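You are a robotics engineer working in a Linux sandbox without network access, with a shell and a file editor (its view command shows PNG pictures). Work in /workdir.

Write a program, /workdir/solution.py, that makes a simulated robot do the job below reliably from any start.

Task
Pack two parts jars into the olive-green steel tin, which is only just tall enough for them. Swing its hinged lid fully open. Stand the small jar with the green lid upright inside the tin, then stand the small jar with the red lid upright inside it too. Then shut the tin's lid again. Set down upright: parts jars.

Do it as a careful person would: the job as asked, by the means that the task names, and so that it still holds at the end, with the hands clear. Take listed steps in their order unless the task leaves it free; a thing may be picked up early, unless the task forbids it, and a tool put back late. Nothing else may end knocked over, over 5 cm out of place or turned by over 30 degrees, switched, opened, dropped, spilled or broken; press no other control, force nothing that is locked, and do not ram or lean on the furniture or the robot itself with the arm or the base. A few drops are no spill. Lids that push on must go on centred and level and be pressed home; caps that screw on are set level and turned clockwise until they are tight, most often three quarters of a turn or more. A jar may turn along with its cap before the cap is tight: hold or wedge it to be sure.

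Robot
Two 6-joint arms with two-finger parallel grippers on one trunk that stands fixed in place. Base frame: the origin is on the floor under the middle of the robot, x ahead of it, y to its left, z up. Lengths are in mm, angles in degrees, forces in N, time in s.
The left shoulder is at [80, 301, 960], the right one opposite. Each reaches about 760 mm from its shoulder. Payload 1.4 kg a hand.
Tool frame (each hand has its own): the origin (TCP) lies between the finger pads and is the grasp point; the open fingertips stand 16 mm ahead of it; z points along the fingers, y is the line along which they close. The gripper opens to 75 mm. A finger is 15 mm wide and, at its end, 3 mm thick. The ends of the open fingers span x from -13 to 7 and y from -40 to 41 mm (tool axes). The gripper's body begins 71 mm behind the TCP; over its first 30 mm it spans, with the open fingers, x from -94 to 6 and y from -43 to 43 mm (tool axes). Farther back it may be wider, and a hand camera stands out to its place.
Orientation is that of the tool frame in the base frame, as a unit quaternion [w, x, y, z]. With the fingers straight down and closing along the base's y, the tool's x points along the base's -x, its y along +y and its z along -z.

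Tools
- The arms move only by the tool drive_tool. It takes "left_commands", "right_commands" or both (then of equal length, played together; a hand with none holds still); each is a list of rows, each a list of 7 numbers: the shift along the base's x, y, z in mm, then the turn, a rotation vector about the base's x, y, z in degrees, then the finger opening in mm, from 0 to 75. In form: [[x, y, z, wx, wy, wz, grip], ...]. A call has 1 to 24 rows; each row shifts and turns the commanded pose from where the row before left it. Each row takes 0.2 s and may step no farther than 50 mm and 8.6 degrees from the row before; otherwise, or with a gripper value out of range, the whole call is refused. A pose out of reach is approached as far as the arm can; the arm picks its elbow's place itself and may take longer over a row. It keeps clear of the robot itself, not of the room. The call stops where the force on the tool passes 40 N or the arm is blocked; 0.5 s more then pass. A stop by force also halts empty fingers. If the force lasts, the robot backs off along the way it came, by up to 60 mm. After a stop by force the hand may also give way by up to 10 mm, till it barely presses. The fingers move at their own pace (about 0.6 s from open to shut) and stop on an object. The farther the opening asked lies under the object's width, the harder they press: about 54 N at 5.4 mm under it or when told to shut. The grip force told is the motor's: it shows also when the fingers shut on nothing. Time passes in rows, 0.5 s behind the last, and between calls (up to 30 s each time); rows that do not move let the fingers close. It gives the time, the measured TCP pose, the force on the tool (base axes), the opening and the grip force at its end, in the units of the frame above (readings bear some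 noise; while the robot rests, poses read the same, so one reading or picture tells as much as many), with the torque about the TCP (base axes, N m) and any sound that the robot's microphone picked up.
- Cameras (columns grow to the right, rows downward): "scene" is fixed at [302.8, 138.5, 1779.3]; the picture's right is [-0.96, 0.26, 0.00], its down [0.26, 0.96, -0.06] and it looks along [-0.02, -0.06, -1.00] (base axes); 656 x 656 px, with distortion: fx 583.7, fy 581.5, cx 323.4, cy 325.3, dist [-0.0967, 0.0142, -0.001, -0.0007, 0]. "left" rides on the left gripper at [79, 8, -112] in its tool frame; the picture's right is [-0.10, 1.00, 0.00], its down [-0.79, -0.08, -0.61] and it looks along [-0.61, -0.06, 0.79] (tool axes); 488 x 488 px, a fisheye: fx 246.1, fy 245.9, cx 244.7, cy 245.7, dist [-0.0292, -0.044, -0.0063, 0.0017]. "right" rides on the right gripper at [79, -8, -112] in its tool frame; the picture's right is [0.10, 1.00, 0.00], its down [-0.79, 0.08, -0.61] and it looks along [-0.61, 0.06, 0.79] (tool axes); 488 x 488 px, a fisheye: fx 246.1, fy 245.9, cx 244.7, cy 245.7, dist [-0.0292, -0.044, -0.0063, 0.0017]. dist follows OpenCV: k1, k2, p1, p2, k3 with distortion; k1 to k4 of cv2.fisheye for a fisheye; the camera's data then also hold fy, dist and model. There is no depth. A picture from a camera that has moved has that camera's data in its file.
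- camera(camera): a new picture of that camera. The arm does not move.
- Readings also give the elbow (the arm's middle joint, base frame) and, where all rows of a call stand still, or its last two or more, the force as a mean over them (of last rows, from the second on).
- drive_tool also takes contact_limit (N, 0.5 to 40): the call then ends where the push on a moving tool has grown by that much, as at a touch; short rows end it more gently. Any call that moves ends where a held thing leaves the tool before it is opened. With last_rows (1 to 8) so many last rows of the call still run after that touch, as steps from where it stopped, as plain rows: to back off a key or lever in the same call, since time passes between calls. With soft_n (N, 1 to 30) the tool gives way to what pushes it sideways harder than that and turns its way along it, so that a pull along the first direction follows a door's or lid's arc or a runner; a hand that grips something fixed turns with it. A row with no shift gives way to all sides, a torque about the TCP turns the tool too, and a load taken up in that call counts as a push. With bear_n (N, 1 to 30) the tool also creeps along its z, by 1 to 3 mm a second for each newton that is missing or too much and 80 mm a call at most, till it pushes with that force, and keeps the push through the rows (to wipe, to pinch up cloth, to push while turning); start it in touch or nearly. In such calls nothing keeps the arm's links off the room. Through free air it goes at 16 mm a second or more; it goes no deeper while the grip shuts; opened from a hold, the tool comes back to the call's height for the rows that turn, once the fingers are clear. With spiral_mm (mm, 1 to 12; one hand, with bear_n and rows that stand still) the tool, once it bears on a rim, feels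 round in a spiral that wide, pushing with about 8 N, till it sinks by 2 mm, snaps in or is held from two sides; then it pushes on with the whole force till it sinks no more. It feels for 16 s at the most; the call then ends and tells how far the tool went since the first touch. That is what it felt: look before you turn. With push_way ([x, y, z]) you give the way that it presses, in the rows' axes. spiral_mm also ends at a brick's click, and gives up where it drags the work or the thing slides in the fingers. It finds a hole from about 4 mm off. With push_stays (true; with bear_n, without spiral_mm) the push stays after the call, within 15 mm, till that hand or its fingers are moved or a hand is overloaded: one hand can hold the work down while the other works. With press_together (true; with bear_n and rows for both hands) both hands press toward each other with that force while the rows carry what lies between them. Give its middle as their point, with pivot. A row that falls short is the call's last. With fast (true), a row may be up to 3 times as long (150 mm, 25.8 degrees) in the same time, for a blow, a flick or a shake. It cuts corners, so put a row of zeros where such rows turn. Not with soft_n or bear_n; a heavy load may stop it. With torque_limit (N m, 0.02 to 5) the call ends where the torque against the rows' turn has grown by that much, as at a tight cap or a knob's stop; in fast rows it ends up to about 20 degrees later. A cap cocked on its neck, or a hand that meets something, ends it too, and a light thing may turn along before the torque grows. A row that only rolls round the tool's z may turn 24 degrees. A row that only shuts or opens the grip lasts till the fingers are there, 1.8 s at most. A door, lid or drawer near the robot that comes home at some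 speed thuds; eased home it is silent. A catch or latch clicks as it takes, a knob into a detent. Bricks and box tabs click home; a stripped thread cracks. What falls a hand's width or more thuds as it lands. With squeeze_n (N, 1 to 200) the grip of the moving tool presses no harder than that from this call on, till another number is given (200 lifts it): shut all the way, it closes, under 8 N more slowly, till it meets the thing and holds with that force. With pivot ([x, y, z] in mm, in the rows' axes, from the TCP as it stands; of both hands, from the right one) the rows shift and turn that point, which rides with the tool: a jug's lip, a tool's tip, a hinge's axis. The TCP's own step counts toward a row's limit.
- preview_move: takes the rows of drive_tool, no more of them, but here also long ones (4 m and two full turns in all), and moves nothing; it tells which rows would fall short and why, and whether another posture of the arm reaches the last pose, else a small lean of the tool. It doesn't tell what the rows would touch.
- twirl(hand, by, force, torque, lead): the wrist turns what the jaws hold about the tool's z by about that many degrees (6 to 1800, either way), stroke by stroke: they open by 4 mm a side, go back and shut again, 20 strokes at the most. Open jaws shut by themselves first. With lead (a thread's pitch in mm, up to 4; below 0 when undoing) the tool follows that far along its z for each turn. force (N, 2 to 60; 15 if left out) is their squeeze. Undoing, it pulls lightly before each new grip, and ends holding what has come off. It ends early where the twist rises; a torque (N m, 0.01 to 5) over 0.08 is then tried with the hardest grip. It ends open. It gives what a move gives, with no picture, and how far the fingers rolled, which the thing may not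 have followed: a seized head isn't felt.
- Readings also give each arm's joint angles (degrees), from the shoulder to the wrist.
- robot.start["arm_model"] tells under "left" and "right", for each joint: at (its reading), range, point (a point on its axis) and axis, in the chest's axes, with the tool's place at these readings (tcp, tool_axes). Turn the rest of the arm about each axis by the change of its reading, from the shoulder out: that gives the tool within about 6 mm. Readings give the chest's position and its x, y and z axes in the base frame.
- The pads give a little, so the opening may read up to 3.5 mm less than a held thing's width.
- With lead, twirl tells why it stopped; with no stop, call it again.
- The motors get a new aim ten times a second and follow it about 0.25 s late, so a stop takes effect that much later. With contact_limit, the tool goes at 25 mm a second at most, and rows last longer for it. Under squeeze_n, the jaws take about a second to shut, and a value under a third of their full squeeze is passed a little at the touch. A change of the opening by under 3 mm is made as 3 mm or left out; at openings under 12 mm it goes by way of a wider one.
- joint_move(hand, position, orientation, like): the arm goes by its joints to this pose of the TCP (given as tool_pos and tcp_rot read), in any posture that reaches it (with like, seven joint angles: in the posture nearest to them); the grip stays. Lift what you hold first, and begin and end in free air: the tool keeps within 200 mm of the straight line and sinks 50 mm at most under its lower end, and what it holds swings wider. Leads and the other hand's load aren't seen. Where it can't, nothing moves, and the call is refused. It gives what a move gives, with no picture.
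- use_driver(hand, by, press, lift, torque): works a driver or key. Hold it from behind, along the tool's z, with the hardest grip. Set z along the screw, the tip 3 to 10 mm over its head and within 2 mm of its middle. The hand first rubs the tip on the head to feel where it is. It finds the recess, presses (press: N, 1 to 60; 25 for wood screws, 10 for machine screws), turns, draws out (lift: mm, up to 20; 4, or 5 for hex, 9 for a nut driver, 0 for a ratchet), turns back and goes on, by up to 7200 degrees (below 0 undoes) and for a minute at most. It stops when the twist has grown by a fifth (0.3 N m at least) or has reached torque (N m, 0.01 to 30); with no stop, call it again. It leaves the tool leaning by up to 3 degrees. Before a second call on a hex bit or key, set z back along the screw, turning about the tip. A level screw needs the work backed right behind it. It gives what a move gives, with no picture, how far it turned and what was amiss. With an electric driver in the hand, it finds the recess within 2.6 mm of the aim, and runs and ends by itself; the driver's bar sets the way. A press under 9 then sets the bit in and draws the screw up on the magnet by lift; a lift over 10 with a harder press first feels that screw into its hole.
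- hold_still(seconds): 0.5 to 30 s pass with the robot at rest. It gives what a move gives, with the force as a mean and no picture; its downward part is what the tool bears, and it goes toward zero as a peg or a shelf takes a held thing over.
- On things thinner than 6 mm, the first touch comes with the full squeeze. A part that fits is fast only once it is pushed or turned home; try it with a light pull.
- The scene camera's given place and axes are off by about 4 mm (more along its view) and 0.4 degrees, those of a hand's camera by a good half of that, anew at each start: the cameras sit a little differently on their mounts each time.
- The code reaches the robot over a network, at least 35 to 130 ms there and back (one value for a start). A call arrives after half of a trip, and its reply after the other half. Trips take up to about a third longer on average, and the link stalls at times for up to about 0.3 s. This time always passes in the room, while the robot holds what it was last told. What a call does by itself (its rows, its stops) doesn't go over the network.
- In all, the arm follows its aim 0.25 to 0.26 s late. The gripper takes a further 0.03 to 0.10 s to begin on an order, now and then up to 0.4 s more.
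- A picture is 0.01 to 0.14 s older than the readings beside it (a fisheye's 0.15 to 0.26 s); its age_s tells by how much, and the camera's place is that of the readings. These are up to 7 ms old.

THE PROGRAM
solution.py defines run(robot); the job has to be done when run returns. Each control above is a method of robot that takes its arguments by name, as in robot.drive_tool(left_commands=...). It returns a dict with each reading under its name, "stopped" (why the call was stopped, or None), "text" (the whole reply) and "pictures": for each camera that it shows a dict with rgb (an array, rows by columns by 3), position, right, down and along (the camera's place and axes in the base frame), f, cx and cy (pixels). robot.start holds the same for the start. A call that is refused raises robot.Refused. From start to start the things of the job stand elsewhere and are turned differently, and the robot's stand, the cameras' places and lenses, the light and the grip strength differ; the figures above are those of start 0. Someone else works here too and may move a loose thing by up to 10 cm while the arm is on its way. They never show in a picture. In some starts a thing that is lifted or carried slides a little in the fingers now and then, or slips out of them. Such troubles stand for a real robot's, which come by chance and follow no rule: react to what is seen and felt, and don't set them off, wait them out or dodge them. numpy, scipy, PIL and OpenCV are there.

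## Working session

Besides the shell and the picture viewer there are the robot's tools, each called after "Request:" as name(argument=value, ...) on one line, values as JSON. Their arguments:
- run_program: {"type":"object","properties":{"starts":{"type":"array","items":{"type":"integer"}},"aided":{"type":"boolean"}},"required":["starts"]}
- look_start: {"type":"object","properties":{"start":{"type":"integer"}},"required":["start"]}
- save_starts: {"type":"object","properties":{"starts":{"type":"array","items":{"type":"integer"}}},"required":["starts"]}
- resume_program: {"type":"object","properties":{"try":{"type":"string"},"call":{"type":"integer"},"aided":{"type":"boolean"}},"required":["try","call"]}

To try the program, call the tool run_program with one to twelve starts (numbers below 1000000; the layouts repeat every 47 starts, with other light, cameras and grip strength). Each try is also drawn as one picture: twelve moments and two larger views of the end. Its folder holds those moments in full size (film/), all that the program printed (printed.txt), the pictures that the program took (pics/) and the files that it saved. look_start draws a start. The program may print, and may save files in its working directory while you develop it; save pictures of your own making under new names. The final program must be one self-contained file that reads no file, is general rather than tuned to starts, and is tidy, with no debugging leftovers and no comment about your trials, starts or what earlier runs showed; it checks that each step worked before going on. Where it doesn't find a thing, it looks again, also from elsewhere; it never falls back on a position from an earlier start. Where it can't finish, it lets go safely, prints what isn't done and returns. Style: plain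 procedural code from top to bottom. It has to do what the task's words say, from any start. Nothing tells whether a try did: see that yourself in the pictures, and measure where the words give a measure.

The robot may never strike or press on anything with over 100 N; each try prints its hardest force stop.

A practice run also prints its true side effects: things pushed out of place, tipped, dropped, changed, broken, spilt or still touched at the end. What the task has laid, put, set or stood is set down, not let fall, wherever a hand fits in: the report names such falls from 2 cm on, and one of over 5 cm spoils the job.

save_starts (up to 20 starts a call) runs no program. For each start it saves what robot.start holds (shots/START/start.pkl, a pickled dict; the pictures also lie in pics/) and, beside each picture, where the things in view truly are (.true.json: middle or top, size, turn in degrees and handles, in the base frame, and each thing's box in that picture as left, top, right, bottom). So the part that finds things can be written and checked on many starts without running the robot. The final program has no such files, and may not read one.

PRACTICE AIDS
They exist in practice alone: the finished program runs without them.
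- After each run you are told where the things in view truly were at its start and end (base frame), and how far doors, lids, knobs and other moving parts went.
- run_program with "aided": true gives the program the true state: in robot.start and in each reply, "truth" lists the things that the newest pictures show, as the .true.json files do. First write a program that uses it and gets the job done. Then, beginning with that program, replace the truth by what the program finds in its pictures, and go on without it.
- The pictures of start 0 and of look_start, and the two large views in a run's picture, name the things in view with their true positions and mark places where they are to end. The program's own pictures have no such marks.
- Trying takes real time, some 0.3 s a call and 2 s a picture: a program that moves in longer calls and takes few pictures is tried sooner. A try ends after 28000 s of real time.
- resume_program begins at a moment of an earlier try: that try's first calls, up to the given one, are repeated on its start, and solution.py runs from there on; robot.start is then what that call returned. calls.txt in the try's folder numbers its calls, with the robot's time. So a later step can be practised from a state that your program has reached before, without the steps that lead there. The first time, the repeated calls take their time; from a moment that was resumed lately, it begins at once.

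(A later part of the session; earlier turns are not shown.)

```bash
cd /workdir && ls -la . src dev && cat src/a_geometry.py
```

```text
.:
total 44
drwxr-xr-x  8 agent agent 4096 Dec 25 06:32 .
drwxr-xr-x 22 root  root  4096 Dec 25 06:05 ..
drwxr-xr-x  2 agent agent 4096 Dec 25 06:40 dev
drwxr-xr-x  2 agent agent 4096 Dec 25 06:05 pics
drwxr-xr-x  5 agent agent 4096 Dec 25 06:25 runs
drwxr-xr-x 42 agent agent 4096 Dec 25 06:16 shots
-rw-r--r--  1 agent agent 4749 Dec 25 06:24 solution.py
drwxr-xr-x  2 agent agent 4096 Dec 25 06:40 src
drwxr-xr-x  3 agent agent 4096 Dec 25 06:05 start0

dev:
total 28412
drwxr-xr-x 2 agent agent    4096 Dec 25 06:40 .
drwxr-xr-x 8 agent agent    4096 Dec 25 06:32 ..
-rw-r--r-- 1 agent agent    2930 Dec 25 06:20 base.py
-rw-r--r-- 1 agent agent    1389 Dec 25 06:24 cam.py
-rw-r--r-- 1 agent agent    1819 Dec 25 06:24 e1.py
-rw-r--r-- 1 agent agent 1044619 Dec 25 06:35 h.png
-rw-r--r-- 1 agent agent     787 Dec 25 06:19 kin.py
-rw-r--r-- 1 agent agent 4210509 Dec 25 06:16 m0.png
-rw-r--r-- 1 agent agent 4212445 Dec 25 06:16 m12.png
-rw-r--r-- 1 agent agent 4122643 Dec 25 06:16 m18.png
-rw-r--r-- 1 agent agent 4178200 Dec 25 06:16 m24.png
-rw-r--r-- 1 agent agent 4180830 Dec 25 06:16 m30.png
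-rw-r--r-- 1 agent agent 2938569 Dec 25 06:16 m36.png
-rw-r--r-- 1 agent agent 4112749 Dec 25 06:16 m6.png
-rw-r--r-- 1 agent agent     460 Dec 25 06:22 mont.py
-rw-r--r-- 1 agent agent     882 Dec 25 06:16 summ.py
-rw-r--r-- 1 agent agent    1234 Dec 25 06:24 t1.py
-rw-r--r-- 1 agent agent    1005 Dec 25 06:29 t2.py
-rw-r--r-- 1 agent agent     680 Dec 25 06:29 t3.py
-rw-r--r-- 1 agent agent    1017 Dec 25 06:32 t4.py
-rw-r--r-- 1 agent agent    1616 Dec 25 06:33 t5.py
-rw-r--r-- 1 agent agent     514 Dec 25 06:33 t6.py
-rw-r--r-- 1 agent agent     684 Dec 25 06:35 t7.py
-rw-r--r-- 1 agent agent    1817 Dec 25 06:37 t8.py
-rw-r--r-- 1 agent agent    1383 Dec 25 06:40 t9.py
-rw-r--r-- 1 agent agent    1488 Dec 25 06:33 vt.py

src:
total 40
drwxr-xr-x 2 agent agent  4096 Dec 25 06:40 .
drwxr-xr-x 8 agent agent  4096 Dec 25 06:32 ..
-rw-r--r-- 1 agent agent  6025 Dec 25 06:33 a_geometry.py
-rw-r--r-- 1 agent agent 11514 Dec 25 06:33 b_vision.py
-rw-r--r-- 1 agent agent 11948 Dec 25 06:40 c_planning.py
"""Open the olive tin, stand the green-lidded and the red-lidded jar in it, and shut it again.

Lengths are in mm. Poses are 4 x 4 matrices. The tin's frame stands on the bench under its middle,
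with x along the hinge and y toward the hinge. A jar's frame lies in the middle of its lid's top.
"""
import cv2
import numpy as np
from scipy.spatial.transform import Rotation

BENCH = 750.0
TIN_HALF = np.array([75.0, 55.0, 31.0])
HINGE = np.array([0.0, 57.0, 63.0])
LID_MIDDLE = np.array([0.0, -57.4, -3.2])   # seen from the hinge, with the lid shut
LID_HALF = np.array([77.6, 56.9, 5.0])
BAR = np.array([0.0, -86.5, 21.5])          # the handle's bar, seen from the hinge
BAR_HALF = 22.0
BAR_RADIUS = 3.0
LID_OPEN = 100.0
JAR_RADIUS = 23.0
JAR_HEIGHT = 58.0
CAP_RADIUS = 22.5
CAP_HEIGHT = 11.0

HANDS = ("left", "right")
ARM_BASE = {"left": np.array([60.0, 300.0, 960.0]), "right": np.array([60.0, -300.0, 960.0])}
UP = np.array([0.0, 0.0, 1.0])


# ---------------------------------------------------------------- poses

def turn(vector):
    """Rotation matrices from rotation vectors in degrees."""
    vector = np.asarray(vector, float)
    flat = Rotation.from_rotvec(np.radians(vector.reshape(-1, 3))).as_matrix()
    return flat.reshape(vector.shape[:-1] + (3, 3))


def turn_about(axis, degrees):
    return turn(np.asarray(degrees, float)[..., None] * np.asarray(axis, float))


def turn_vector(rot):
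    rot = np.asarray(rot)
    return np.degrees(Rotation.from_matrix(rot.reshape(-1, 3, 3)).as_rotvec()).reshape(rot.shape[:-1])


def make_pose(place, rot=np.eye(3)):
    place, rot = np.asarray(place, float), np.asarray(rot, float)
    pose = np.zeros(np.broadcast_shapes(place.shape[:-1], rot.shape[:-2]) + (4, 4))
    pose[..., :3, :3] = rot
    pose[..., :3, 3] = place
    pose[..., 3, 3] = 1.0
    return pose


def shifted(pose, shift):
    return make_pose(pose[..., :3, 3] + shift, pose[..., :3, :3])


def apply(pose, points):
    return np.asarray(points, float) @ np.swapaxes(pose[..., :3, :3], -1, -2) + pose[..., None, :3, 3]


def into(pose, points):
    return (points - pose[:3, 3]) @ pose[:3, :3]


def unit(vector):
    return vector / (np.linalg.norm(vector, axis=-1, keepdims=True) + 1e-9)


def yaw_of(pose):
    return np.degrees(np.arctan2(pose[..., 1, 0], pose[..., 0, 0]))


def lid_frame(tin, angle):
    """The frame at the hinge that swings with the lid."""
    return tin @ make_pose(HINGE, turn_about([-1, 0, 0], angle))


def tin_boxes(tin, angle):
    return [(tin @ make_pose([0, 0, TIN_HALF[2]]), TIN_HALF),
            (lid_frame(tin, angle) @ make_pose(LID_MIDDLE), LID_HALF)]


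# ---------------------------------------------------------------- the arm's shape

def solve_arm(hand, poses):
    """Joint angles, spare reach, and the elbow and wrist points for tool poses."""
    x, z = poses[..., :3, 0], poses[..., :3, 2]
    lower_wrist = poses[..., :3, 3] - 44.0 * x - 166.3 * z
    arm = lower_wrist - ARM_BASE[hand]
    swing = np.arctan2(arm[..., 1], arm[..., 0])
    out = np.stack([np.cos(swing), np.sin(swing), 0 * swing], -1)
    pitch = np.arctan2((z * out).sum(-1), z[..., 2]) % (2 * np.pi)
    far = np.hypot(arm[..., 0], arm[..., 1]) - 20.0 - 74.0 * np.sin(pitch)
    high = arm[..., 2] - 74.0 * np.cos(pitch)
    upper, fore, crank = 264.0, np.hypot(245.0, 60.0), np.arctan2(60.0, 245.0)
    span = np.hypot(far, high)
    bend = np.arccos(np.clip((span ** 2 - upper ** 2 - fore ** 2) / (2 * upper * fore), -1, 1))
    shoulder = np.arctan2(far, high) - np.arctan2(fore * np.sin(bend), upper + fore * np.cos(bend))
    side = np.arcsin(np.clip((z * np.cross(UP, out)).sum(-1), -1, 1))
    x_unrolled = np.cos(pitch)[..., None] * out - np.sin(pitch)[..., None] * UP
    roll = np.arctan2((x * np.cross(z, x_unrolled)).sum(-1), (x * x_unrolled).sum(-1))
    joints = np.degrees(np.stack([swing, shoulder, bend + crank, pitch - shoulder - bend - crank, side, roll], -1))
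    elbow = ARM_BASE[hand] + (20.0 + upper * np.sin(shoulder))[..., None] * out + (upper * np.cos(shoulder))[..., None] * UP
    upper_wrist = ARM_BASE[hand] + (20.0 + far)[..., None] * out + high[..., None] * UP
    return joints, upper + fore - span, elbow, upper_wrist, lower_wrist - 70.0 * x_unrolled


def finger_balls(opening):
    """Balls (x, y, z, radius) in the tool frame that fill both wedge-shaped fingers."""
    balls = []
    for z in (14, 9, 3, -4, -12, -21, -31, -42, -53):
        radius = 1.5 + (16 - z) * 0.135
        back = np.interp(-z, [-16, 0, 20, 40, 58], [-8, -22, -43, -72, -97])
        count = int(np.ceil((7 - back - 2 * radius) / (5 + radius))) + 1
        for x in np.linspace(back + radius, 7 - radius, count):
            balls += [(x, sign * (opening / 2 + radius), z, radius) for sign in (-1, 1)]
    return np.array(balls)


def hand_balls(hand, opening):
    """Balls in the tool frame that fill the fingers, the gripper's body and the camera on its stalk."""
    wide = opening / 2 + 16
    side = 8.0 if hand == "left" else -8.0
    balls = [(x, y, -65, 9) for x in np.linspace(-89, 0, 7) for y in (-wide, wide)]
    balls += [(x, y, -77, 14) for x in (-82, -44, -6) for y in (-31, -10, 10, 31)]
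    balls += [(-44, 0, z, 31) for z in (-110, -140, -170)]
    balls += [(x, side * x / 85, -130 + x / 10, 8) for x in range(0, 75, 12)]
    balls += [(86, side, -121, 18)]
    return np.vstack([finger_balls(opening), balls])


def arm_balls(hand, poses):
    """Balls in the base frame that fill the wrist, the forearm and the upper arm."""
    _, _, elbow, wrist, motor = solve_arm(hand, poses)
    centres = [motor] + [wrist + (elbow - wrist) * s for s in np.linspace(0, 1, 7)]
    centres += [elbow + (ARM_BASE[hand] - elbow) * s for s in (0.25, 0.5, 0.75)]
    return np.stack(centres, -2), np.array([42.0] + [48.0] * 10)


def body_balls(hand, poses, opening):
    balls = hand_balls(hand, opening)
    centres, radii = arm_balls(hand, poses)
    return np.concatenate([apply(poses, balls[:, :3]), centres], -2), np.concatenate([balls[:, 3], radii])
```

```bash
cd /workdir && cat src/b_vision.py
```

```text
# ---------------------------------------------------------------- pictures

def project(view, points):
    """Pixel places of base-frame points; points behind the camera land far outside the picture."""
    local = (points - view["position"]) @ view["axes"]
    k = view["dist"]
    if view["model"] == "fisheye":
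        off_axis = np.hypot(local[..., 0], local[..., 1]) + 1e-9
        angle = np.arctan2(off_axis, local[..., 2])
        a2 = np.minimum(angle, 1.25) ** 2
        scale = angle * (1 + a2 * (k[0] + a2 * (k[1] + a2 * (k[2] + a2 * k[3])))) / off_axis
        u, v = local[..., 0] * scale, local[..., 1] * scale
    else:
        depth = np.maximum(local[..., 2], 1.0)
        x, y = local[..., 0] / depth, local[..., 1] / depth
        r2 = np.minimum(x * x + y * y, 1.5)
        scale = 1 + r2 * (k[0] + r2 * (k[1] + r2 * k[4]))
        u = x * scale + 2 * k[2] * x * y + k[3] * (r2 + 2 * x * x)
        v = y * scale + k[2] * (r2 + 2 * y * y) + 2 * k[3] * x * y
    return np.clip(np.stack([view["f"] * u + view["cx"], view["fy"] * v + view["cy"]], -1), -5000, 5000)


def sample(image, pixels):
    flat = pixels.reshape(-1, 2).astype(np.float32)
    padded = np.zeros((-(-max(len(flat), 1) // 1000) * 1000, 2), np.float32)
    padded[:len(flat)] = flat
    values = cv2.remap(image, padded.reshape(-1, 1000, 2), None, cv2.INTER_LINEAR, borderMode=cv2.BORDER_CONSTANT)
    return values.reshape(-1)[:len(flat)].reshape(pixels.shape[:-1])


def hide_balls(view, centres, radii):
    """Mark the parts of the picture that these balls cover as unseen."""
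    distances = np.linalg.norm(centres - view["position"], axis=1)
    for pixel, distance, radius in zip(project(view, centres), distances, radii):
        if distance > radius + 25:
            size = view["f"] * radius / distance * 1.15 + 5
            cv2.circle(view["seen"], (int(pixel[0]), int(pixel[1])), int(size), 0.0, -1)


def make_view(picture, arms):
    """A picture with its camera, its colour maps, and a mask of what the arms leave to be seen."""
    view = {key: picture[key] for key in ("f", "cx", "cy")}
    view["fy"] = picture.get("fy", picture["f"])
    view["model"] = picture.get("model", "radial")
    view["dist"] = np.append(np.asarray(picture.get("dist", []), float), np.zeros(5))
    view["position"] = np.asarray(picture["position"], float)
    left, _, right = np.linalg.svd(np.array([picture["right"], picture["down"], picture["along"]], float).T)
    view["axes"] = left @ right
    rgb = cv2.GaussianBlur(np.asarray(picture["rgb"], np.float32), (0, 0), 0.8)
    rows, columns = np.indices(rgb.shape[:2])
    view["seen"] = np.ones(rgb.shape[:2], np.float32)
    if view["model"] == "fisheye":
        view["seen"][np.hypot(columns - view["cx"], rows - view["cy"]) > 0.48 * rgb.shape[0]] = 0.0

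    # Most of the room is grey, which gives the white balance.
    total = rgb.sum(2) + 1.0
    usable = (view["seen"] > 0) & (total > 60) & (rgb.max(2) < 245)
    shares = (rgb / total[..., None])[usable]
    shares = shares[shares[:, 1] < np.quantile(shares[:, 1], 0.2) + 0.014]
    rgb = rgb / (3 * np.median(shares, 0))
    red, green, blue = rgb[..., 0], rgb[..., 1], rgb[..., 2]
    view["light"] = rgb.sum(2) + 25.0
    view["green"] = np.maximum(green - np.maximum(red, blue), 0)
    view["red"] = np.maximum(red - np.maximum(green, blue), 0)
    vivid = np.maximum((green - red) / view["light"] - 0.09, (red - blue) / view["light"] - 0.15)
    view["olive"] = np.maximum(2 * green - red - blue, 0) * np.clip(1 - vivid / 0.04, 0, 1)
    for colour, full in (("olive", 0.07), ("green", 0.1), ("red", 0.1)):
        view[colour + " share"] = np.minimum(view[colour] / view["light"] / full, 1.0).astype(np.float32)
    for hand, (pose, opening) in arms.items():
        hide_balls(view, *body_balls(hand, pose, opening))
    return view


def ray_meets_box(eye, points, box, half):
    start, way = into(box, eye), (points - eye) @ box[:3, :3] + 1e-9
    near, far = (-half - start) / way, (half - start) / way
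    enter, leave = np.minimum(near, far).max(-1), np.maximum(near, far).min(-1)
    return (enter < leave) & (leave > 0), enter


def handle_outline(eye, tin, angle):
    """Both edges of the handle's bar and posts, where they stand before the olive paint."""
    lid = lid_frame(tin, angle)
    on_bar = [BAR + [x, 0, 0] for x in np.linspace(6 - BAR_HALF, BAR_HALF - 6, 8)]
    on_posts = [BAR + [x, 0, z] for x in (-BAR_HALF, BAR_HALF) for z in (-15, -11, -7)]
    centres = apply(lid, on_bar + on_posts)
    along = np.array([lid[:3, 0]] * len(on_bar) + [lid[:3, 2]] * len(on_posts))
    across = np.cross(along, unit(centres - eye))
    shown = np.linalg.norm(across, axis=1) > 0.4
    centres, along, across = centres[shown], along[shown], unit(across[shown])
    parts = []
    for side in (across, -across):
        hits = [ray_meets_box(eye, centres + 3 * BAR_RADIUS * side, *box) for box in tin_boxes(tin, angle)]
        backed = np.any([hit for hit, _ in hits], 0) & ~np.any([hit & (at < 1) for hit, at in hits], 0)
        parts.append(np.hstack([centres + BAR_RADIUS * side, -side, along, np.ones((len(side), 1))])[backed])
    return np.vstack(parts)


def tin_outline(eye, tin, angle):
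    """Points on the tin's outline as seen from the eye: place, outward way, way along, and 1 on the lid."""
    boxes = tin_boxes(tin, angle)
    parts = []
    for index, (box, half) in enumerate(boxes):
        local = into(box, eye)
        for along in range(3):
            a, b = (along + 1) % 3, (along + 2) % 3
            for sign_a in (-1, 1):
                for sign_b in (-1, 1):
                    if (sign_a * local[a] > half[a]) == (sign_b * local[b] > half[b]):
                        continue
                    count = max(1, int(half[along] / 2.5))
                    points = np.zeros((count, 3))
                    points[:, along] = ((np.arange(count) + 0.5) / count * 2 - 1) * max(half[along] - 3, 0)
                    points[:, a], points[:, b] = sign_a * half[a], sign_b * half[b]
                    points = apply(box, points)
                    other, other_half = boxes[1 - index]
                    points = points[~ray_meets_box(eye, points, other, other_half + 0.3)[0]]
                    outward = sign_a * box[:3, a] + sign_b * box[:3, b]
                    parts.append(np.hstack([points, np.tile([*outward, *box[:3, along], index], (len(points), 1))]))
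    parts = np.vstack(parts + [handle_outline(eye, tin, angle)])
    return parts[:, :3], parts[:, 3:6], parts[:, 6:9], parts[:, 9]


def cap_outline(eye, jar, _=0.0):
    """The same for a jar's lid: the far half of its near rim and the near half of its far rim."""
    local = into(jar, eye)
    around = np.linspace(0, 2 * np.pi, 60, endpoint=False)
    ring = np.stack([np.cos(around), np.sin(around), 0 * around], 1)
    facing = ring @ local > CAP_RADIUS
    top_seen = local[2] > 0
    lower = facing if top_seen else ~facing if local[2] < -CAP_HEIGHT else facing
    points = ring * CAP_RADIUS - np.outer(lower, UP) * CAP_HEIGHT
    outward = ring + np.outer(1 - 2.0 * lower, UP)
    rot = jar[:3, :3]
    return apply(jar, points), outward @ rot.T, np.cross(UP, ring) @ rot.T, np.zeros(len(ring))


def outline_pixels(view, points, outward, along):
    pixels = project(view, points)
    tangent = unit(project(view, points + along) - pixels)
    normal = np.stack([-tangent[:, 1], tangent[:, 0]], 1)
    normal *= np.sign(((project(view, points + outward) - pixels) * normal).sum(1))[:, None]
    return pixels, normal


def search_bench(view, colour, outline, guess, span, yaws, angles=(0.0,)):
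    """The best match of an outline over places around the guess: its score, pose and lid angle."""
    pixel_size = np.linalg.norm(guess[:3, 3] - view["position"]) / view["f"]
    step = max(span / 8, 3.0)
    reach = max(step / pixel_size, 2.5)
    image = cv2.GaussianBlur(view[colour + " share"], (0, 0), reach / 2)
    ticks = np.arange(-span, span + 0.1, step)
    shifts = np.array([(x, y, 0.0) for x in ticks for y in ticks])
    best = (-1.0, guess, angles[0])
    for angle in angles:
        for yaw in yaws:
            pose = make_pose(guess[:3, 3], turn_about(UP, yaw) @ guess[:3, :3])
            points, outward, along, _ = (part[::2] for part in outline(view["position"], pose, angle))
            normal = outline_pixels(view, points, outward, along)[1] * reach
            pixels = project(view, points + shifts[:, None])
            seen = sample(view["seen"], pixels)
            contrast = (sample(image, pixels - normal) - sample(image, pixels + normal)) * seen
            scores = contrast.sum(1) / np.maximum(seen.sum(1), 0.6 * len(points))
            if scores.max() > best[0]:
                best = (scores.max(), shifted(pose, shifts[scores.argmax()]), angle)
    return best


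def fit_outline(view, colour, outline, pose, angle, loose, reaches=(12, 9, 6, 4, 3, 3)):
    """Pull an outline onto the colour's edges.

    loose tells how far the shift (3), the turn (3) and the lid's angle may stray from the guess.
    Returns the pose, the angle, the share of the seen outline that lies on an edge, and the share seen.
    """
    loose = np.maximum(np.asarray(loose, float), 1e-3)
    moved = np.zeros(7)
    matched = seen_share = 0.0
    for reach in reaches:
        points, outward, along, on_lid = outline(view["position"], pose, angle)
        pixels, normal = outline_pixels(view, points, outward, along)
        offsets = np.arange(-reach - 1.5, reach + 1.6, 0.5)
        lines = pixels[:, None] + offsets[:, None] * normal[:, None]
        seen = sample(view["seen"], lines[:, len(offsets) // 2 - 6:len(offsets) // 2 + 7]).min(1) > 0.5
        seen_share = seen.mean()
        if seen.sum() < 12:
            return pose, angle, 0.0, seen_share
        share = sample(view[colour + " share"], lines)
        strength = sample(view[colour].astype(np.float32), lines)
        drop = (share[:, :-6] - share[:, 6:]) * (sample(view["seen"], lines[:, 3:-3]) > 0.5)
        places = offsets[3:-3]
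        peak = (drop * (1 - 0.4 * (places / reach) ** 2)).argmax(1)
        found = seen & (drop[np.arange(len(peak)), peak] > 0.3 * max(np.quantile(drop.max(1)[seen], 0.7), 0.15))
        slope = np.maximum(strength[:, 2:-4] - strength[:, 4:-2], 0) ** 2 * (np.abs(places - places[peak][:, None]) <= 2.0)
        error = (slope * places).sum(1) / (slope.sum(1) + 1e-9)
        found &= slope.sum(1) > 0

        hinge = lid_frame(pose, angle)
        motions = [np.tile(axis, (len(points), 1)) for axis in np.eye(3)]
        motions += [np.cross(np.radians(axis), points - pose[:3, 3]) for axis in np.eye(3)]
        motions += [np.cross(-np.radians(hinge[:3, 0]), points - hinge[:3, 3]) * on_lid[:, None]]
        effect = np.stack([((project(view, points + 0.1 * m) - pixels) * normal).sum(1) * 10 for m in motions], 1)
        change = np.zeros(7)
        for width in (reach, reach / 2, reach / 3, reach / 4):
            weight = found / (1 + ((error - effect @ change) / max(width, 0.7)) ** 2) ** 2 / 4.0
            change = np.linalg.solve((effect.T * weight) @ effect + np.diag(loose ** -2),
                                     (effect.T * weight) @ error - moved / loose ** 2)
        moved += change
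        pose = make_pose(pose[:3, 3] + change[:3], turn(change[3:6]) @ pose[:3, :3])
        angle += change[6]
        matched = (found & (np.abs(error - effect @ change) < 1.5)).sum() / seen.sum()
    return pose, angle, matched, seen_share
```

```bash
cd /workdir && cat src/c_planning.py && cat dev/t9.py && cat dev/vt.py && cat dev/base.py && cat dev/e1.py
```

```text
# ---------------------------------------------------------------- planning
# A world is a dict: "tin" (pose), "angle" (of its lid) and "jars" (colour: pose).

FINGERS_DOWN = np.diag([-1.0, 1.0, -1.0])
JOINT_LIMITS = np.array([125.0, 88.0, 175.0, 88.0, 88.0, 118.0])
CHEST = (make_pose([49, 0, 876]), np.array([119.0, 432.0, 22.0]), False)
CLUTTER_TOP = 822.0
BAR_IN_HAND = np.array([-2.0, 0.0, 5.0])
JAR_IN_HAND = np.array([-4.0, 0.0, 0.0])
GRIP_DEPTH = 14.0            # a jar is held this far under its top, so that the pads lie on its body
BAR_OPENING = 24.0
JAR_OPENING = 74.0
RELEASE_OPENING = 60.0
HOVER = 45.0
LIFT = 25.0
OVER_RIM = 72.0


def tool_pose(hand, joints):
    swing, shoulder, bend, wrist, side, roll = np.moveaxis(np.asarray(joints, float), -1, 0)
    base = turn_about(UP, swing)
    upper, fore, link = (base @ turn_about([0, 1, 0], a) for a in (shoulder, shoulder + bend, shoulder + bend + wrist))
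    rot = link @ turn_about([-1, 0, 0], side) @ turn_about(UP, roll)
    place = base @ [20.0, 0, 0] + upper @ [0, 0, 264.0] + fore @ [-60.0, 0, 245.0] + link @ [0, 0, 74.0]
    return make_pose(ARM_BASE[hand] + place + rot @ [44.0, 0, 166.3], rot)


def joint_room(hand, poses):
    """How far poses lie inside what the arm can do, in degrees; 2 mm of reach count as one."""
    joints, spare_reach = solve_arm(hand, poses)[:2]
    return np.minimum((JOINT_LIMITS - np.abs(joints)).min(-1), spare_reach / 2)


def obstacles_in(world, without=None, hollow=False, handle=True):
    """Boxes and cylinders as (pose, half sizes, round)."""
    tin = world["tin"]
    body, lid = tin_boxes(tin, world["angle"])
    things = [CHEST, (*lid, False)]
    if hollow:
        things += [(body[0] @ make_pose([s * 74, 0, 0]), np.array([1.0, 55, 31]), False) for s in (-1, 1)]
        things += [(body[0] @ make_pose([0, s * 54, 0]), np.array([75, 1.0, 31]), False) for s in (-1, 1)]
    else:
        things.append((*body, False))
    hinge = lid_frame(tin, world["angle"])
    if handle:
        things.append((hinge @ make_pose(BAR - [0, 0, 9]), np.array([BAR_HALF + 3, 3, 12]), False))
    else:
        things += [(hinge @ make_pose(BAR + [s * BAR_HALF, 0, -12]), np.array([3.0, 3, 8]), True) for s in (-1, 1)]
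    for colour, jar in world["jars"].items():
        if colour != without:
            things.append((jar @ make_pose([0, 0, -JAR_HEIGHT / 2]), np.array([JAR_RADIUS, 0, JAR_HEIGHT / 2]), True))
    return things


def gaps(centres, radii, obstacles):
    """The least gap between each set of balls and the obstacles."""
    flat = centres.reshape(-1, 3).astype(np.float32).T.copy()
    least = np.full(flat.shape[1], 999.0, np.float32)
    for pose, half, is_round in obstacles:
        x, y, z = np.abs(pose[:3, :3].T.astype(np.float32) @ (flat - pose[:3, 3:].astype(np.float32)))
        x, y = (np.hypot(x, y) - half[0], y * 0 - 999) if is_round else (x - half[0], y - half[1])
        z = z - half[2]
        outside = np.sqrt(np.maximum(x, 0) ** 2 + np.maximum(y, 0) ** 2 + np.maximum(z, 0) ** 2)
        least = np.minimum(least, outside + np.minimum(np.maximum(np.maximum(x, y), z), 0))
    return (least.reshape(centres.shape[:-1]) - radii).min(-1)


def jar_balls(jar):
    """Balls that fill a jar."""
    ring = [(15 * np.cos(a), 15 * np.sin(a), z) for a in np.radians(range(0, 360, 45)) for z in (-7, -29, -51)]
    return apply(jar, ring), np.full(len(ring), 9.0)


def shortfall(value, good, least):
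    """No cost above the good value, a cost of 1 at the least value allowed, and forbidden below it."""
    return np.where(value < least, np.inf, (np.maximum(good - value, 0) / (good - least)) ** 2)


def pose_cost(hand, poses, opening, obstacles, good_gap, least_gap, least_room):
    """What speaks against each pose: joints near their ends, narrow gaps, parts down among the clutter."""
    cost = shortfall(joint_room(hand, poses), 16.0, least_room)
    possible = np.isfinite(cost)
    if possible.any():
        centres, radii = body_balls(hand, poses[possible], opening)
        from_tips = np.linalg.norm(centres[0] - poses[possible][0, :3, 3], axis=1)
        radii = radii + 0.035 * np.minimum(from_tips, 250.0)
        heights = centres[..., 2] - radii
        cost[possible] += shortfall(gaps(centres, radii, obstacles), good_gap, least_gap)
        cost[possible] += shortfall(heights.min(-1) - BENCH, 8.0, 2.0)
        cost[possible] += 0.7 * shortfall(heights[:, from_tips > 65].min(-1), CLUTTER_TOP, BENCH + 4)
    return cost


def backed_off(poses, distance):
    return shifted(poses, -distance * poses[..., :3, 2])


def turn_between(poses, other):
    """Angles between orientations, in degrees."""
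    return np.degrees(np.arccos(np.clip(((poses[..., :3, :3] * other[:3, :3]).sum((-1, -2)) - 1) / 2, -1, 1)))


def handle_poses(tin, angle, flip, leans, tilts):
    """Pinches across the handle's bar: leaning about the bar, and tilted along it."""
    rot = tin[:3, :3] @ turn_about([-1, 0, 0], leans) @ turn_about(UP, flip) @ turn_about([0, -1, 0], tilts) @ FINGERS_DOWN
    return make_pose(apply(lid_frame(tin, angle), [BAR])[0] - rot @ BAR_IN_HAND, rot)


def plan_swing(world, end_angle, hands=HANDS, near=None, least_room=5.0):
    """The best way to lead the lid by its handle to an angle: cost, hand, and the tool's poses on the arc.

    The round bar can roll between the pads, so the tool need not turn as far as the lid does.
    """
    leans, tilts = np.meshgrid(np.arange(-50, 91, 5.0), np.arange(-30, 61, 5.0), indexing="ij")
    angles = np.linspace(world["angle"], end_angle, max(2, int(abs(end_angle - world["angle"]) / 10 + 1.5)))
    moves = [(a, b) for a in range(-3, 4) for b in (-1, 0, 1)]
    best = (np.inf, None, None)
    for hand in hands:
        for flip in (0.0, 180.0):
            stages, sources, total = [], [], None
            for index, angle in enumerate(angles):
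                poses = handle_poses(world["tin"], angle, flip, leans, tilts)
                obstacles = obstacles_in({**world, "angle": angle}, handle=False)
                if index == 0:
                    total = np.zeros(leans.shape) if near is None else (turn_between(poses, near) / 20) ** 2
                    total[total > 9] = np.inf
                else:
                    padded = np.pad(total, 3, constant_values=np.inf)
                    rolled = angle - angles[index - 1]
                    options = np.array([padded[3 - a:3 - a + len(total), 3 - b:3 - b + total.shape[1]]
                                        + 0.0004 * (5 * a - 0.5 * rolled) ** 2 + 0.015 * b * b for a, b in moves])
                    total = options.min(0)
                    sources.append(options.argmin(0))
                total[np.abs(leans - angle) > 95] = np.inf
                live = np.isfinite(total)
                if not live.any():
                    break
                total[live] += 3 / len(angles) * pose_cost(hand, poses[live], 6.0, obstacles, 6.0, 1.5, least_room)
                total += (tilts / 45) ** 2 / len(angles)
                if index in (0, len(angles) - 1):
                    total += 0.5 * ((leans - angle + 10) / 70) ** 2
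                    for distance, least_gap in ((0.0, 0.5), (14.0, 0.5), (30.0, 2.0)):
                        live = np.isfinite(total)
                        total[live] += 0.5 * pose_cost(hand, backed_off(poses[live], distance), BAR_OPENING,
                                                       obstacles, 6.0, least_gap, least_room - 1)
                stages.append(poses)
            if total.min() < best[0]:
                cells = [np.unravel_index(total.argmin(), total.shape)]
                for source in sources[::-1]:
                    cells.append(tuple(np.subtract(cells[-1], moves[source[cells[-1]]])))
                cells.reverse()
                fine = np.linspace(0, len(angles) - 1, 2 * len(angles) - 1)
                arc = [np.interp(fine, range(len(angles)), values)
                       for values in (angles, [leans[c] for c in cells], [tilts[c] for c in cells])]
                best = (total.min(), hand, np.array([handle_poses(world["tin"], a, flip, l, t) for a, l, t in zip(*arc)]))
    return best


GRIP_TILTS = np.arange(-20, 61, 5.0)
GRIP_YAWS = np.arange(-180, 180, 10.0)


def grip_poses(jar, tilts, yaws):
    """Grips on a jar with the pads along its sides, for each tilt and each yaw about its axis."""
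    rot = turn_about(UP, yaws)[None] @ turn_about([0, -1, 0], tilts)[:, None] @ FINGERS_DOWN
    return jar @ make_pose([0, 0, -GRIP_DEPTH] - rot @ JAR_IN_HAND, rot)


def summed_cost(hand, stages, obstacles, least_gap, least_room):
    """The cost of passing through several (poses, opening), worked out only where it is still possible."""
    total = np.zeros(stages[0][0].shape[:-2])
    for poses, opening in stages:
        live = np.isfinite(total)
        total[live] += pose_cost(hand, poses[live], opening, obstacles, 14.0, least_gap, least_room) * 2 / len(stages)
    return total


def pick_cost(world, colour, hand, grips, least_room=5.0):
    stages = [(backed_off(grips, d), JAR_OPENING) for d in (0.0, HOVER / 2, HOVER)]
    stages.append((shifted(grips, LIFT * UP), 2 * JAR_RADIUS))
    return summed_cost(hand, stages, obstacles_in(world, without=colour), 3.0, least_room)


def place_cost(world, colour, hand, grips, least_room=5.0):
    stages = [(shifted(grips, height * UP), RELEASE_OPENING) for height in (0.0, OVER_RIM, OVER_RIM / 2)]
    return summed_cost(hand, stages, obstacles_in(world, without=colour, hollow=True), 2.0, least_room)


def is_inside(world, jar):
    middle = into(world["tin"], apply(jar, [[0, 0, -JAR_HEIGHT / 2]]))[0]
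    return abs(middle[0]) < TIN_HALF[0] - 10 and abs(middle[1]) < TIN_HALF[1] - 10


def slots_in(world, colour, sides=(-1, 1)):
    """Free places for a jar in the tin, in the tin's frame, each with a cost."""
    others = [into(world["tin"], jar[:3, 3]) for name, jar in world["jars"].items() if name != colour and is_inside(world, jar)]
    slots = []
    for side in sides:
        for x, y in ((34, -4), (34, -17), (34, 12), (41, -4), (41, -19), (41, 16)):
            place = np.array([side * x, y, 2.0 + JAR_HEIGHT])
            gap = min([np.hypot(*(place - other)[:2]) - 2 * JAR_RADIUS for other in others] + [99.0])
            if gap > 6:
                slots.append((make_pose(place), 0.5 * (x > 40) + ((y + 4) / 30) ** 2 + float(shortfall(gap, 18.0, 6.0))))
    return slots


def plan_transfer(world, colour, sides=(-1, 1), hands=HANDS):
    """The best way to take a standing jar into the tin: cost, hand, the grip, and the slot."""
    best = (np.inf, None, None, None)
    for hand in hands:
        grips = grip_poses(world["jars"][colour], GRIP_TILTS, GRIP_YAWS)
        picks = pick_cost(world, colour, hand, grips) + ((GRIP_TILTS[:, None] - 10) / 45) ** 2
        usable = np.flatnonzero(np.isfinite(picks.min(1)))
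        for slot, slot_cost in slots_in(world, colour, sides):
            usable_now = usable[picks.min(1)[usable] + slot_cost < best[0]]
            if len(usable_now):
                places = place_cost(world, colour, hand, grip_poses(world["tin"] @ slot, GRIP_TILTS[usable_now], GRIP_YAWS))
                costs = picks.min(1)[usable_now] + places.min(1) + slot_cost
                if costs.min() < best[0]:
                    tilt = usable_now[costs.argmin()]
                    best = (costs.min(), hand, grips[tilt, picks[tilt].argmin()], slot)
    return best


def plan_packing(world):
    """The cost of packing both jars into the open tin, and the end of the tin that the green one gets."""
    world = {**world, "angle": LID_OPEN}
    best = (np.inf, 1)
    for side in (-1, 1):
        cost, _, _, slot = plan_transfer(world, "green", (side,))
        if cost < best[0]:
            cost += plan_transfer({**world, "jars": {**world["jars"], "green": world["tin"] @ slot}}, "red")[0]
            best = min(best, (cost, side))
    return best

exec(open('dev/vt.py').read());exec(open('src/c_planning.py').read())
def true_world(s):
    d,t=shot(s);T,a=true_tin(list(t.values()))
    g=t.get('green jar lid');r=t.get('red jar lid');b=t.get('blue jar lid')
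    g=np.array(g['centre']) if g else None;r=np.array(r['centre']) if r else None
    if g is None:g=r+[240,-240,0]
    if r is None:r=g+[0,340,0]
    b=np.array(b['centre']) if b else g+([92,-63,0] if abs(g[0]-r[0])>50 else [20,-110,0])
    return {'tin':T,'angle':0.,'jars':{k:make_pose([*p[:2],808]) for k,p in (('green',g),('red',r),('blue',b))}}
def lt(tin,P):
    R=tin[:3,:3].T@P[:3,:3];y=R[:,1]*np.sign(R[1,1]) if abs(R[1,1])>1e-3 else R[:,1];return round(np.degrees(np.arctan2(-y[2],y[1]))),round(np.degrees(np.arcsin(-R[0,2]*np.sign(R[0,0]))))
if __name__=='__main__':
  q=np.array([20,30,80,40,25,-50.]);print(solve_arm('left',tool_pose('left',q))[0])
  for s in range(40):
    w=true_world(s);t0=time.time();c,h,arc=plan_swing(w,100.);t1=time.time()
    pc,side=plan_packing(w);t2=time.time();w['angle']=100.
    g=plan_transfer(w,'green',(side,))
    if g[1]: w['jars']['green']=w['tin']@g[3]
    r=plan_transfer(w,'red')
    f=lambda g:(f'{g[0]:.1f}',g[1],g[1] and (round(np.degrees(np.arcsin(-g[2][2,0]))),g[3][:2,3].tolist()))
    print(s,f'{c:.1f}',h,h and (lt(w['tin'],arc[0]),lt(w['tin'],arc[-1])),f'| {pc:.1f}',*f(g),*f(r),f'{t1-t0:.1f} {t2-t1:.1f}')
import sys,pickle,json,glob,time
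exec(open('/workdir/src/a_geometry.py').read());exec(open('/workdir/src/b_vision.py').read())
np.set_printoptions(precision=1,suppress=True,linewidth=170)
def rpose(r,h):
    w,x,y,z=r[h+'_tcp_rot'];return make_pose(r[h+'_tool_pos'],Rotation.from_quat([x,y,z,w]).as_matrix())
def arms_of(r): return {h:(rpose(r,h),r[h+'_width']) for h in HANDS}
def true_tin(things):
    L=[t for t in things if t['name']=='battery tin lid'][0]
    B=[t for t in things if t['name']=='steel battery tin' and 'centre' in t]
    ax=-unit(np.array(L['axis']));yaw=np.degrees(np.arctan2(ax[1],ax[0]))
    R=turn_about(UP,yaw);c=np.array(L['pivot'])-R@HINGE
    if B: c=(c+np.array(B[0]['centre']))/2
    c[2]=750
    return make_pose(c,R),L['now']
def draw(view,rgb,items,sc=2):
    im=cv2.resize(rgb,None,fx=sc,fy=sc,interpolation=cv2.INTER_CUBIC).copy()
    m=cv2.resize(view['seen'],None,fx=sc,fy=sc)<0.5;im[m]=(im[m]*0.6+np.array([0,0,60])).astype(np.uint8)
    for pts,col in items:
        for u,v in project(view,pts): cv2.circle(im,(int(round((u+.5)*sc-.5)),int(round((v+.5)*sc-.5))),1,col,-1)
    return im
def barpts(tin,a): return apply(lid_frame(tin,a),[BAR+[x,0,0] for x in (-22,-11,0,11,22)])
def shot(s):
    th={}
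    for c in ['left','right','scene']:
        for t in json.load(open(f'/workdir/shots/{s}/pics/000_{c}.true.json'))['things']: th[t['name']+('_top' if 'top' in t else '')]=t
    return pickle.load(open(f'/workdir/shots/{s}/start.pkl','rb')),th
import pickle, time
import numpy as np, cv2
from scipy.spatial.transform import Rotation as Rot
np.set_printoptions(precision=1,suppress=True,linewidth=170)
BASE={'left':np.array([60.,300,960]),'right':np.array([60.,-300,960])}
def ik(h,p,R):
    p=np.asarray(p,float);x=R[...,:,0];z=R[...,:,2]
    w6=p-44*x-166.3*z-BASE[h]
    q1=np.arctan2(w6[...,1],w6[...,0])
    e=np.stack([np.cos(q1),np.sin(q1),0*q1],-1);n=np.stack([-np.sin(q1),np.cos(q1),0*q1],-1)
    zr=(z*e).sum(-1);zn=(z*n).sum(-1)
    pit=np.arctan2(zr,z[...,2])%(2*np.pi)
    r=np.hypot(w6[...,0],w6[...,1])-20-74*np.sin(pit);v=w6[...,2]-74*np.cos(pit)
    L1,L2,off=264.,np.hypot(245,60),np.arctan2(60,245)
    D=np.hypot(r,v);c=(D*D-L1*L1-L2*L2)/(2*L1*L2);b=np.arccos(np.clip(c,-1,1))
    q2=np.arctan2(r,v)-np.arctan2(L2*np.sin(b),L1+L2*np.cos(b));q4=b+off;q5=pit-q2-q4
    q6=np.arcsin(np.clip(zn,-1,1))
    x0=np.cos(pit)[...,None]*e-np.sin(pit)[...,None]*np.array([0,0,1.]);y0=np.cross(z,x0)
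    q7=np.arctan2((x*y0).sum(-1),(x*x0).sum(-1))
    return np.degrees(np.stack([q1,q2,q4,q5,q6,q7],-1)),L1+L2-D
def qR(q): return Rot.from_quat([q[1],q[2],q[3],q[0]]).as_matrix()
def Rq(R):
    q=Rot.from_matrix(R).as_quat();return [q[3],q[0],q[1],q[2]]
def rv(v): return Rot.from_rotvec(np.radians(v)).as_matrix()
def vr(R): return np.degrees(Rot.from_matrix(R).as_rotvec())
DOWN=np.diag([-1.,1,-1])
def orient(yaw,tilt=0,side=0): return rv([0,0,yaw])@rv([side,0,0])@rv([0,-tilt,0])@DOWN
class S: pass
LOG=[]
def note(r,tag=''):
    S.r=r
    LOG.append({k:v for k,v in r.items() if k!='pictures'}|{'tag':tag})
    return r
def pose(h): return np.array(S.r[h+'_tool_pos']),qR(S.r[h+'_tcp_rot'])
def begin(robot):
    S.robot=robot;S.r=robot.start;S.cmd={h:pose(h) for h in BASE};S.g={h:75. for h in BASE};S.n=0
def path(h,pts,grip=None,step=25,astep=7,hold=0,tag='',**kw):
    p,R=S.cmd[h];rows=[]
    if grip is not None:S.g[h]=grip
    for p2,R2 in pts:
        d=np.array(p2)-p;w=vr(R2@R.T);n=max(1,int(np.ceil(max(np.linalg.norm(d)/step,np.linalg.norm(w)/astep))))
        rows+=[[*(d/n),*(w/n),S.g[h]]]*n;p,R=np.array(p2,float),R2
    rows+=[[0]*6+[S.g[h]]]*hold
    for i in range(0,len(rows),24):
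        r=note(S.robot.drive_tool(**{h+'_commands':[[float(a) for a in b] for b in rows[i:i+24]]},**kw),tag)
        if r['stopped']: print('STOP',r['stopped']);break
    S.cmd[h]=(p,R);pm,Rm=pose(h)
    print(f"{tag:10s} t={r['t']:.1f} cmd",p,'err',pm-p,'rot',vr(Rm@R.T),'F',np.array(r[h+'_force']),'w',r[h+'_width'],r[h+'_gripper_force'],'q',r[h+'_joint angles'])
    return r
def snap(c,tag=''):
    r=S.robot.camera(camera=c);S.n+=1
    pickle.dump({'pic':r['pictures'][c],'cam':c,'r':{k:v for k,v in S.r.items() if k!='pictures'},'truth':r.get('truth'),'tag':tag},open(f'snap{S.n:03d}.pkl','wb'))
    return r
def things(r):
    t=r['truth']
    if isinstance(t,dict): t=t.get('things',t)
    return {a['name']+('_top' if 'top' in a else ''):a for a in t}
def tr(r): print('   TRUTH',{k:(v.get('now'),v.get('centre'),v.get('yaw'),v.get('tilt')) for k,v in things(r).items() if 'tin' in k})
def fix(h,p,R,n=2):
    for i in range(n):
        pm,Rm=pose(h);e=p-pm
        if np.linalg.norm(e)<1.5:break
        path(h,[(S.cmd[h][0]+e,S.cmd[h][1])],tag='fix')
def run(robot):
    begin(robot)
    T=things(robot.start);L=T['battery tin lid']
    piv=np.array(L['pivot']);hd=np.array(L['handles'][0]);ax=np.array(L['axis']);ax/=np.linalg.norm(ax)
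    r=path('right',[([300,-380,1000],orient(-30,10))],step=40,tag='park')
    h='left'
    yaw=np.degrees(np.arctan2(ax[1],ax[0]));yaw=(yaw+90)%180-90-3
    R=orient(yaw)
    for dz in (90,40):
        path(h,[(hd+[0,0,dz],R)],tag='above');fix(h,hd+[0,0,dz],R)
    path(h,[(S.cmd[h][0]-[0,0,36],R)],grip=40,step=10,tag='down');fix(h,hd+[0,0,6],R);snap(h)
    path(h,[],grip=0,hold=2,squeeze_n=10,tag='shut');snap(h)
    def arc(a):
        Ra=rv(ax*a*0.3)@R
        return piv+rv(ax*a)@(hd-piv)+[0,0,3]-Ra[:,2]*4,Ra
    for a0,a1 in ((0,60),(60,68),(68,74),(74,80),(80,86),(86,92),(92,100)):
        path(h,[arc(a) for a in np.linspace(a0,a1,1+(a1-a0)//6)[1:]],tag='arc');tr(snap(h))
        r=path(h,[],grip=20,hold=6,tag='open');tr(snap(h));print(r.get('heard'))
        if a1<100:path(h,[],grip=0,hold=2,squeeze_n=10,tag='shut')
    p,Ra=arc(100)
    r=path(h,[(p-Ra[:,2]*45,Ra)],tag='up');tr(snap(h));tr(snap('scene'))
    r=path(h,[([300,330,1000],orient(0,10))],tag='park',grip=75);tr(snap(h));tr(snap('scene'))
    h='right';c=np.array(T['steel battery tin']['centre'])
    for d,yw,t in (([0,-60,160],90,25),([0,-30,120],90,10),([-20,-20,130],20,10),([0,-20,110],0,0),([0,-20,130],45,20),([-90,-80,100],45,40)):
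        print(ik(h,c+d,orient(yw,t)))
        path(h,[(c+d,orient(yw,t))],tag='look');tr(snap(h));snap('scene')
```

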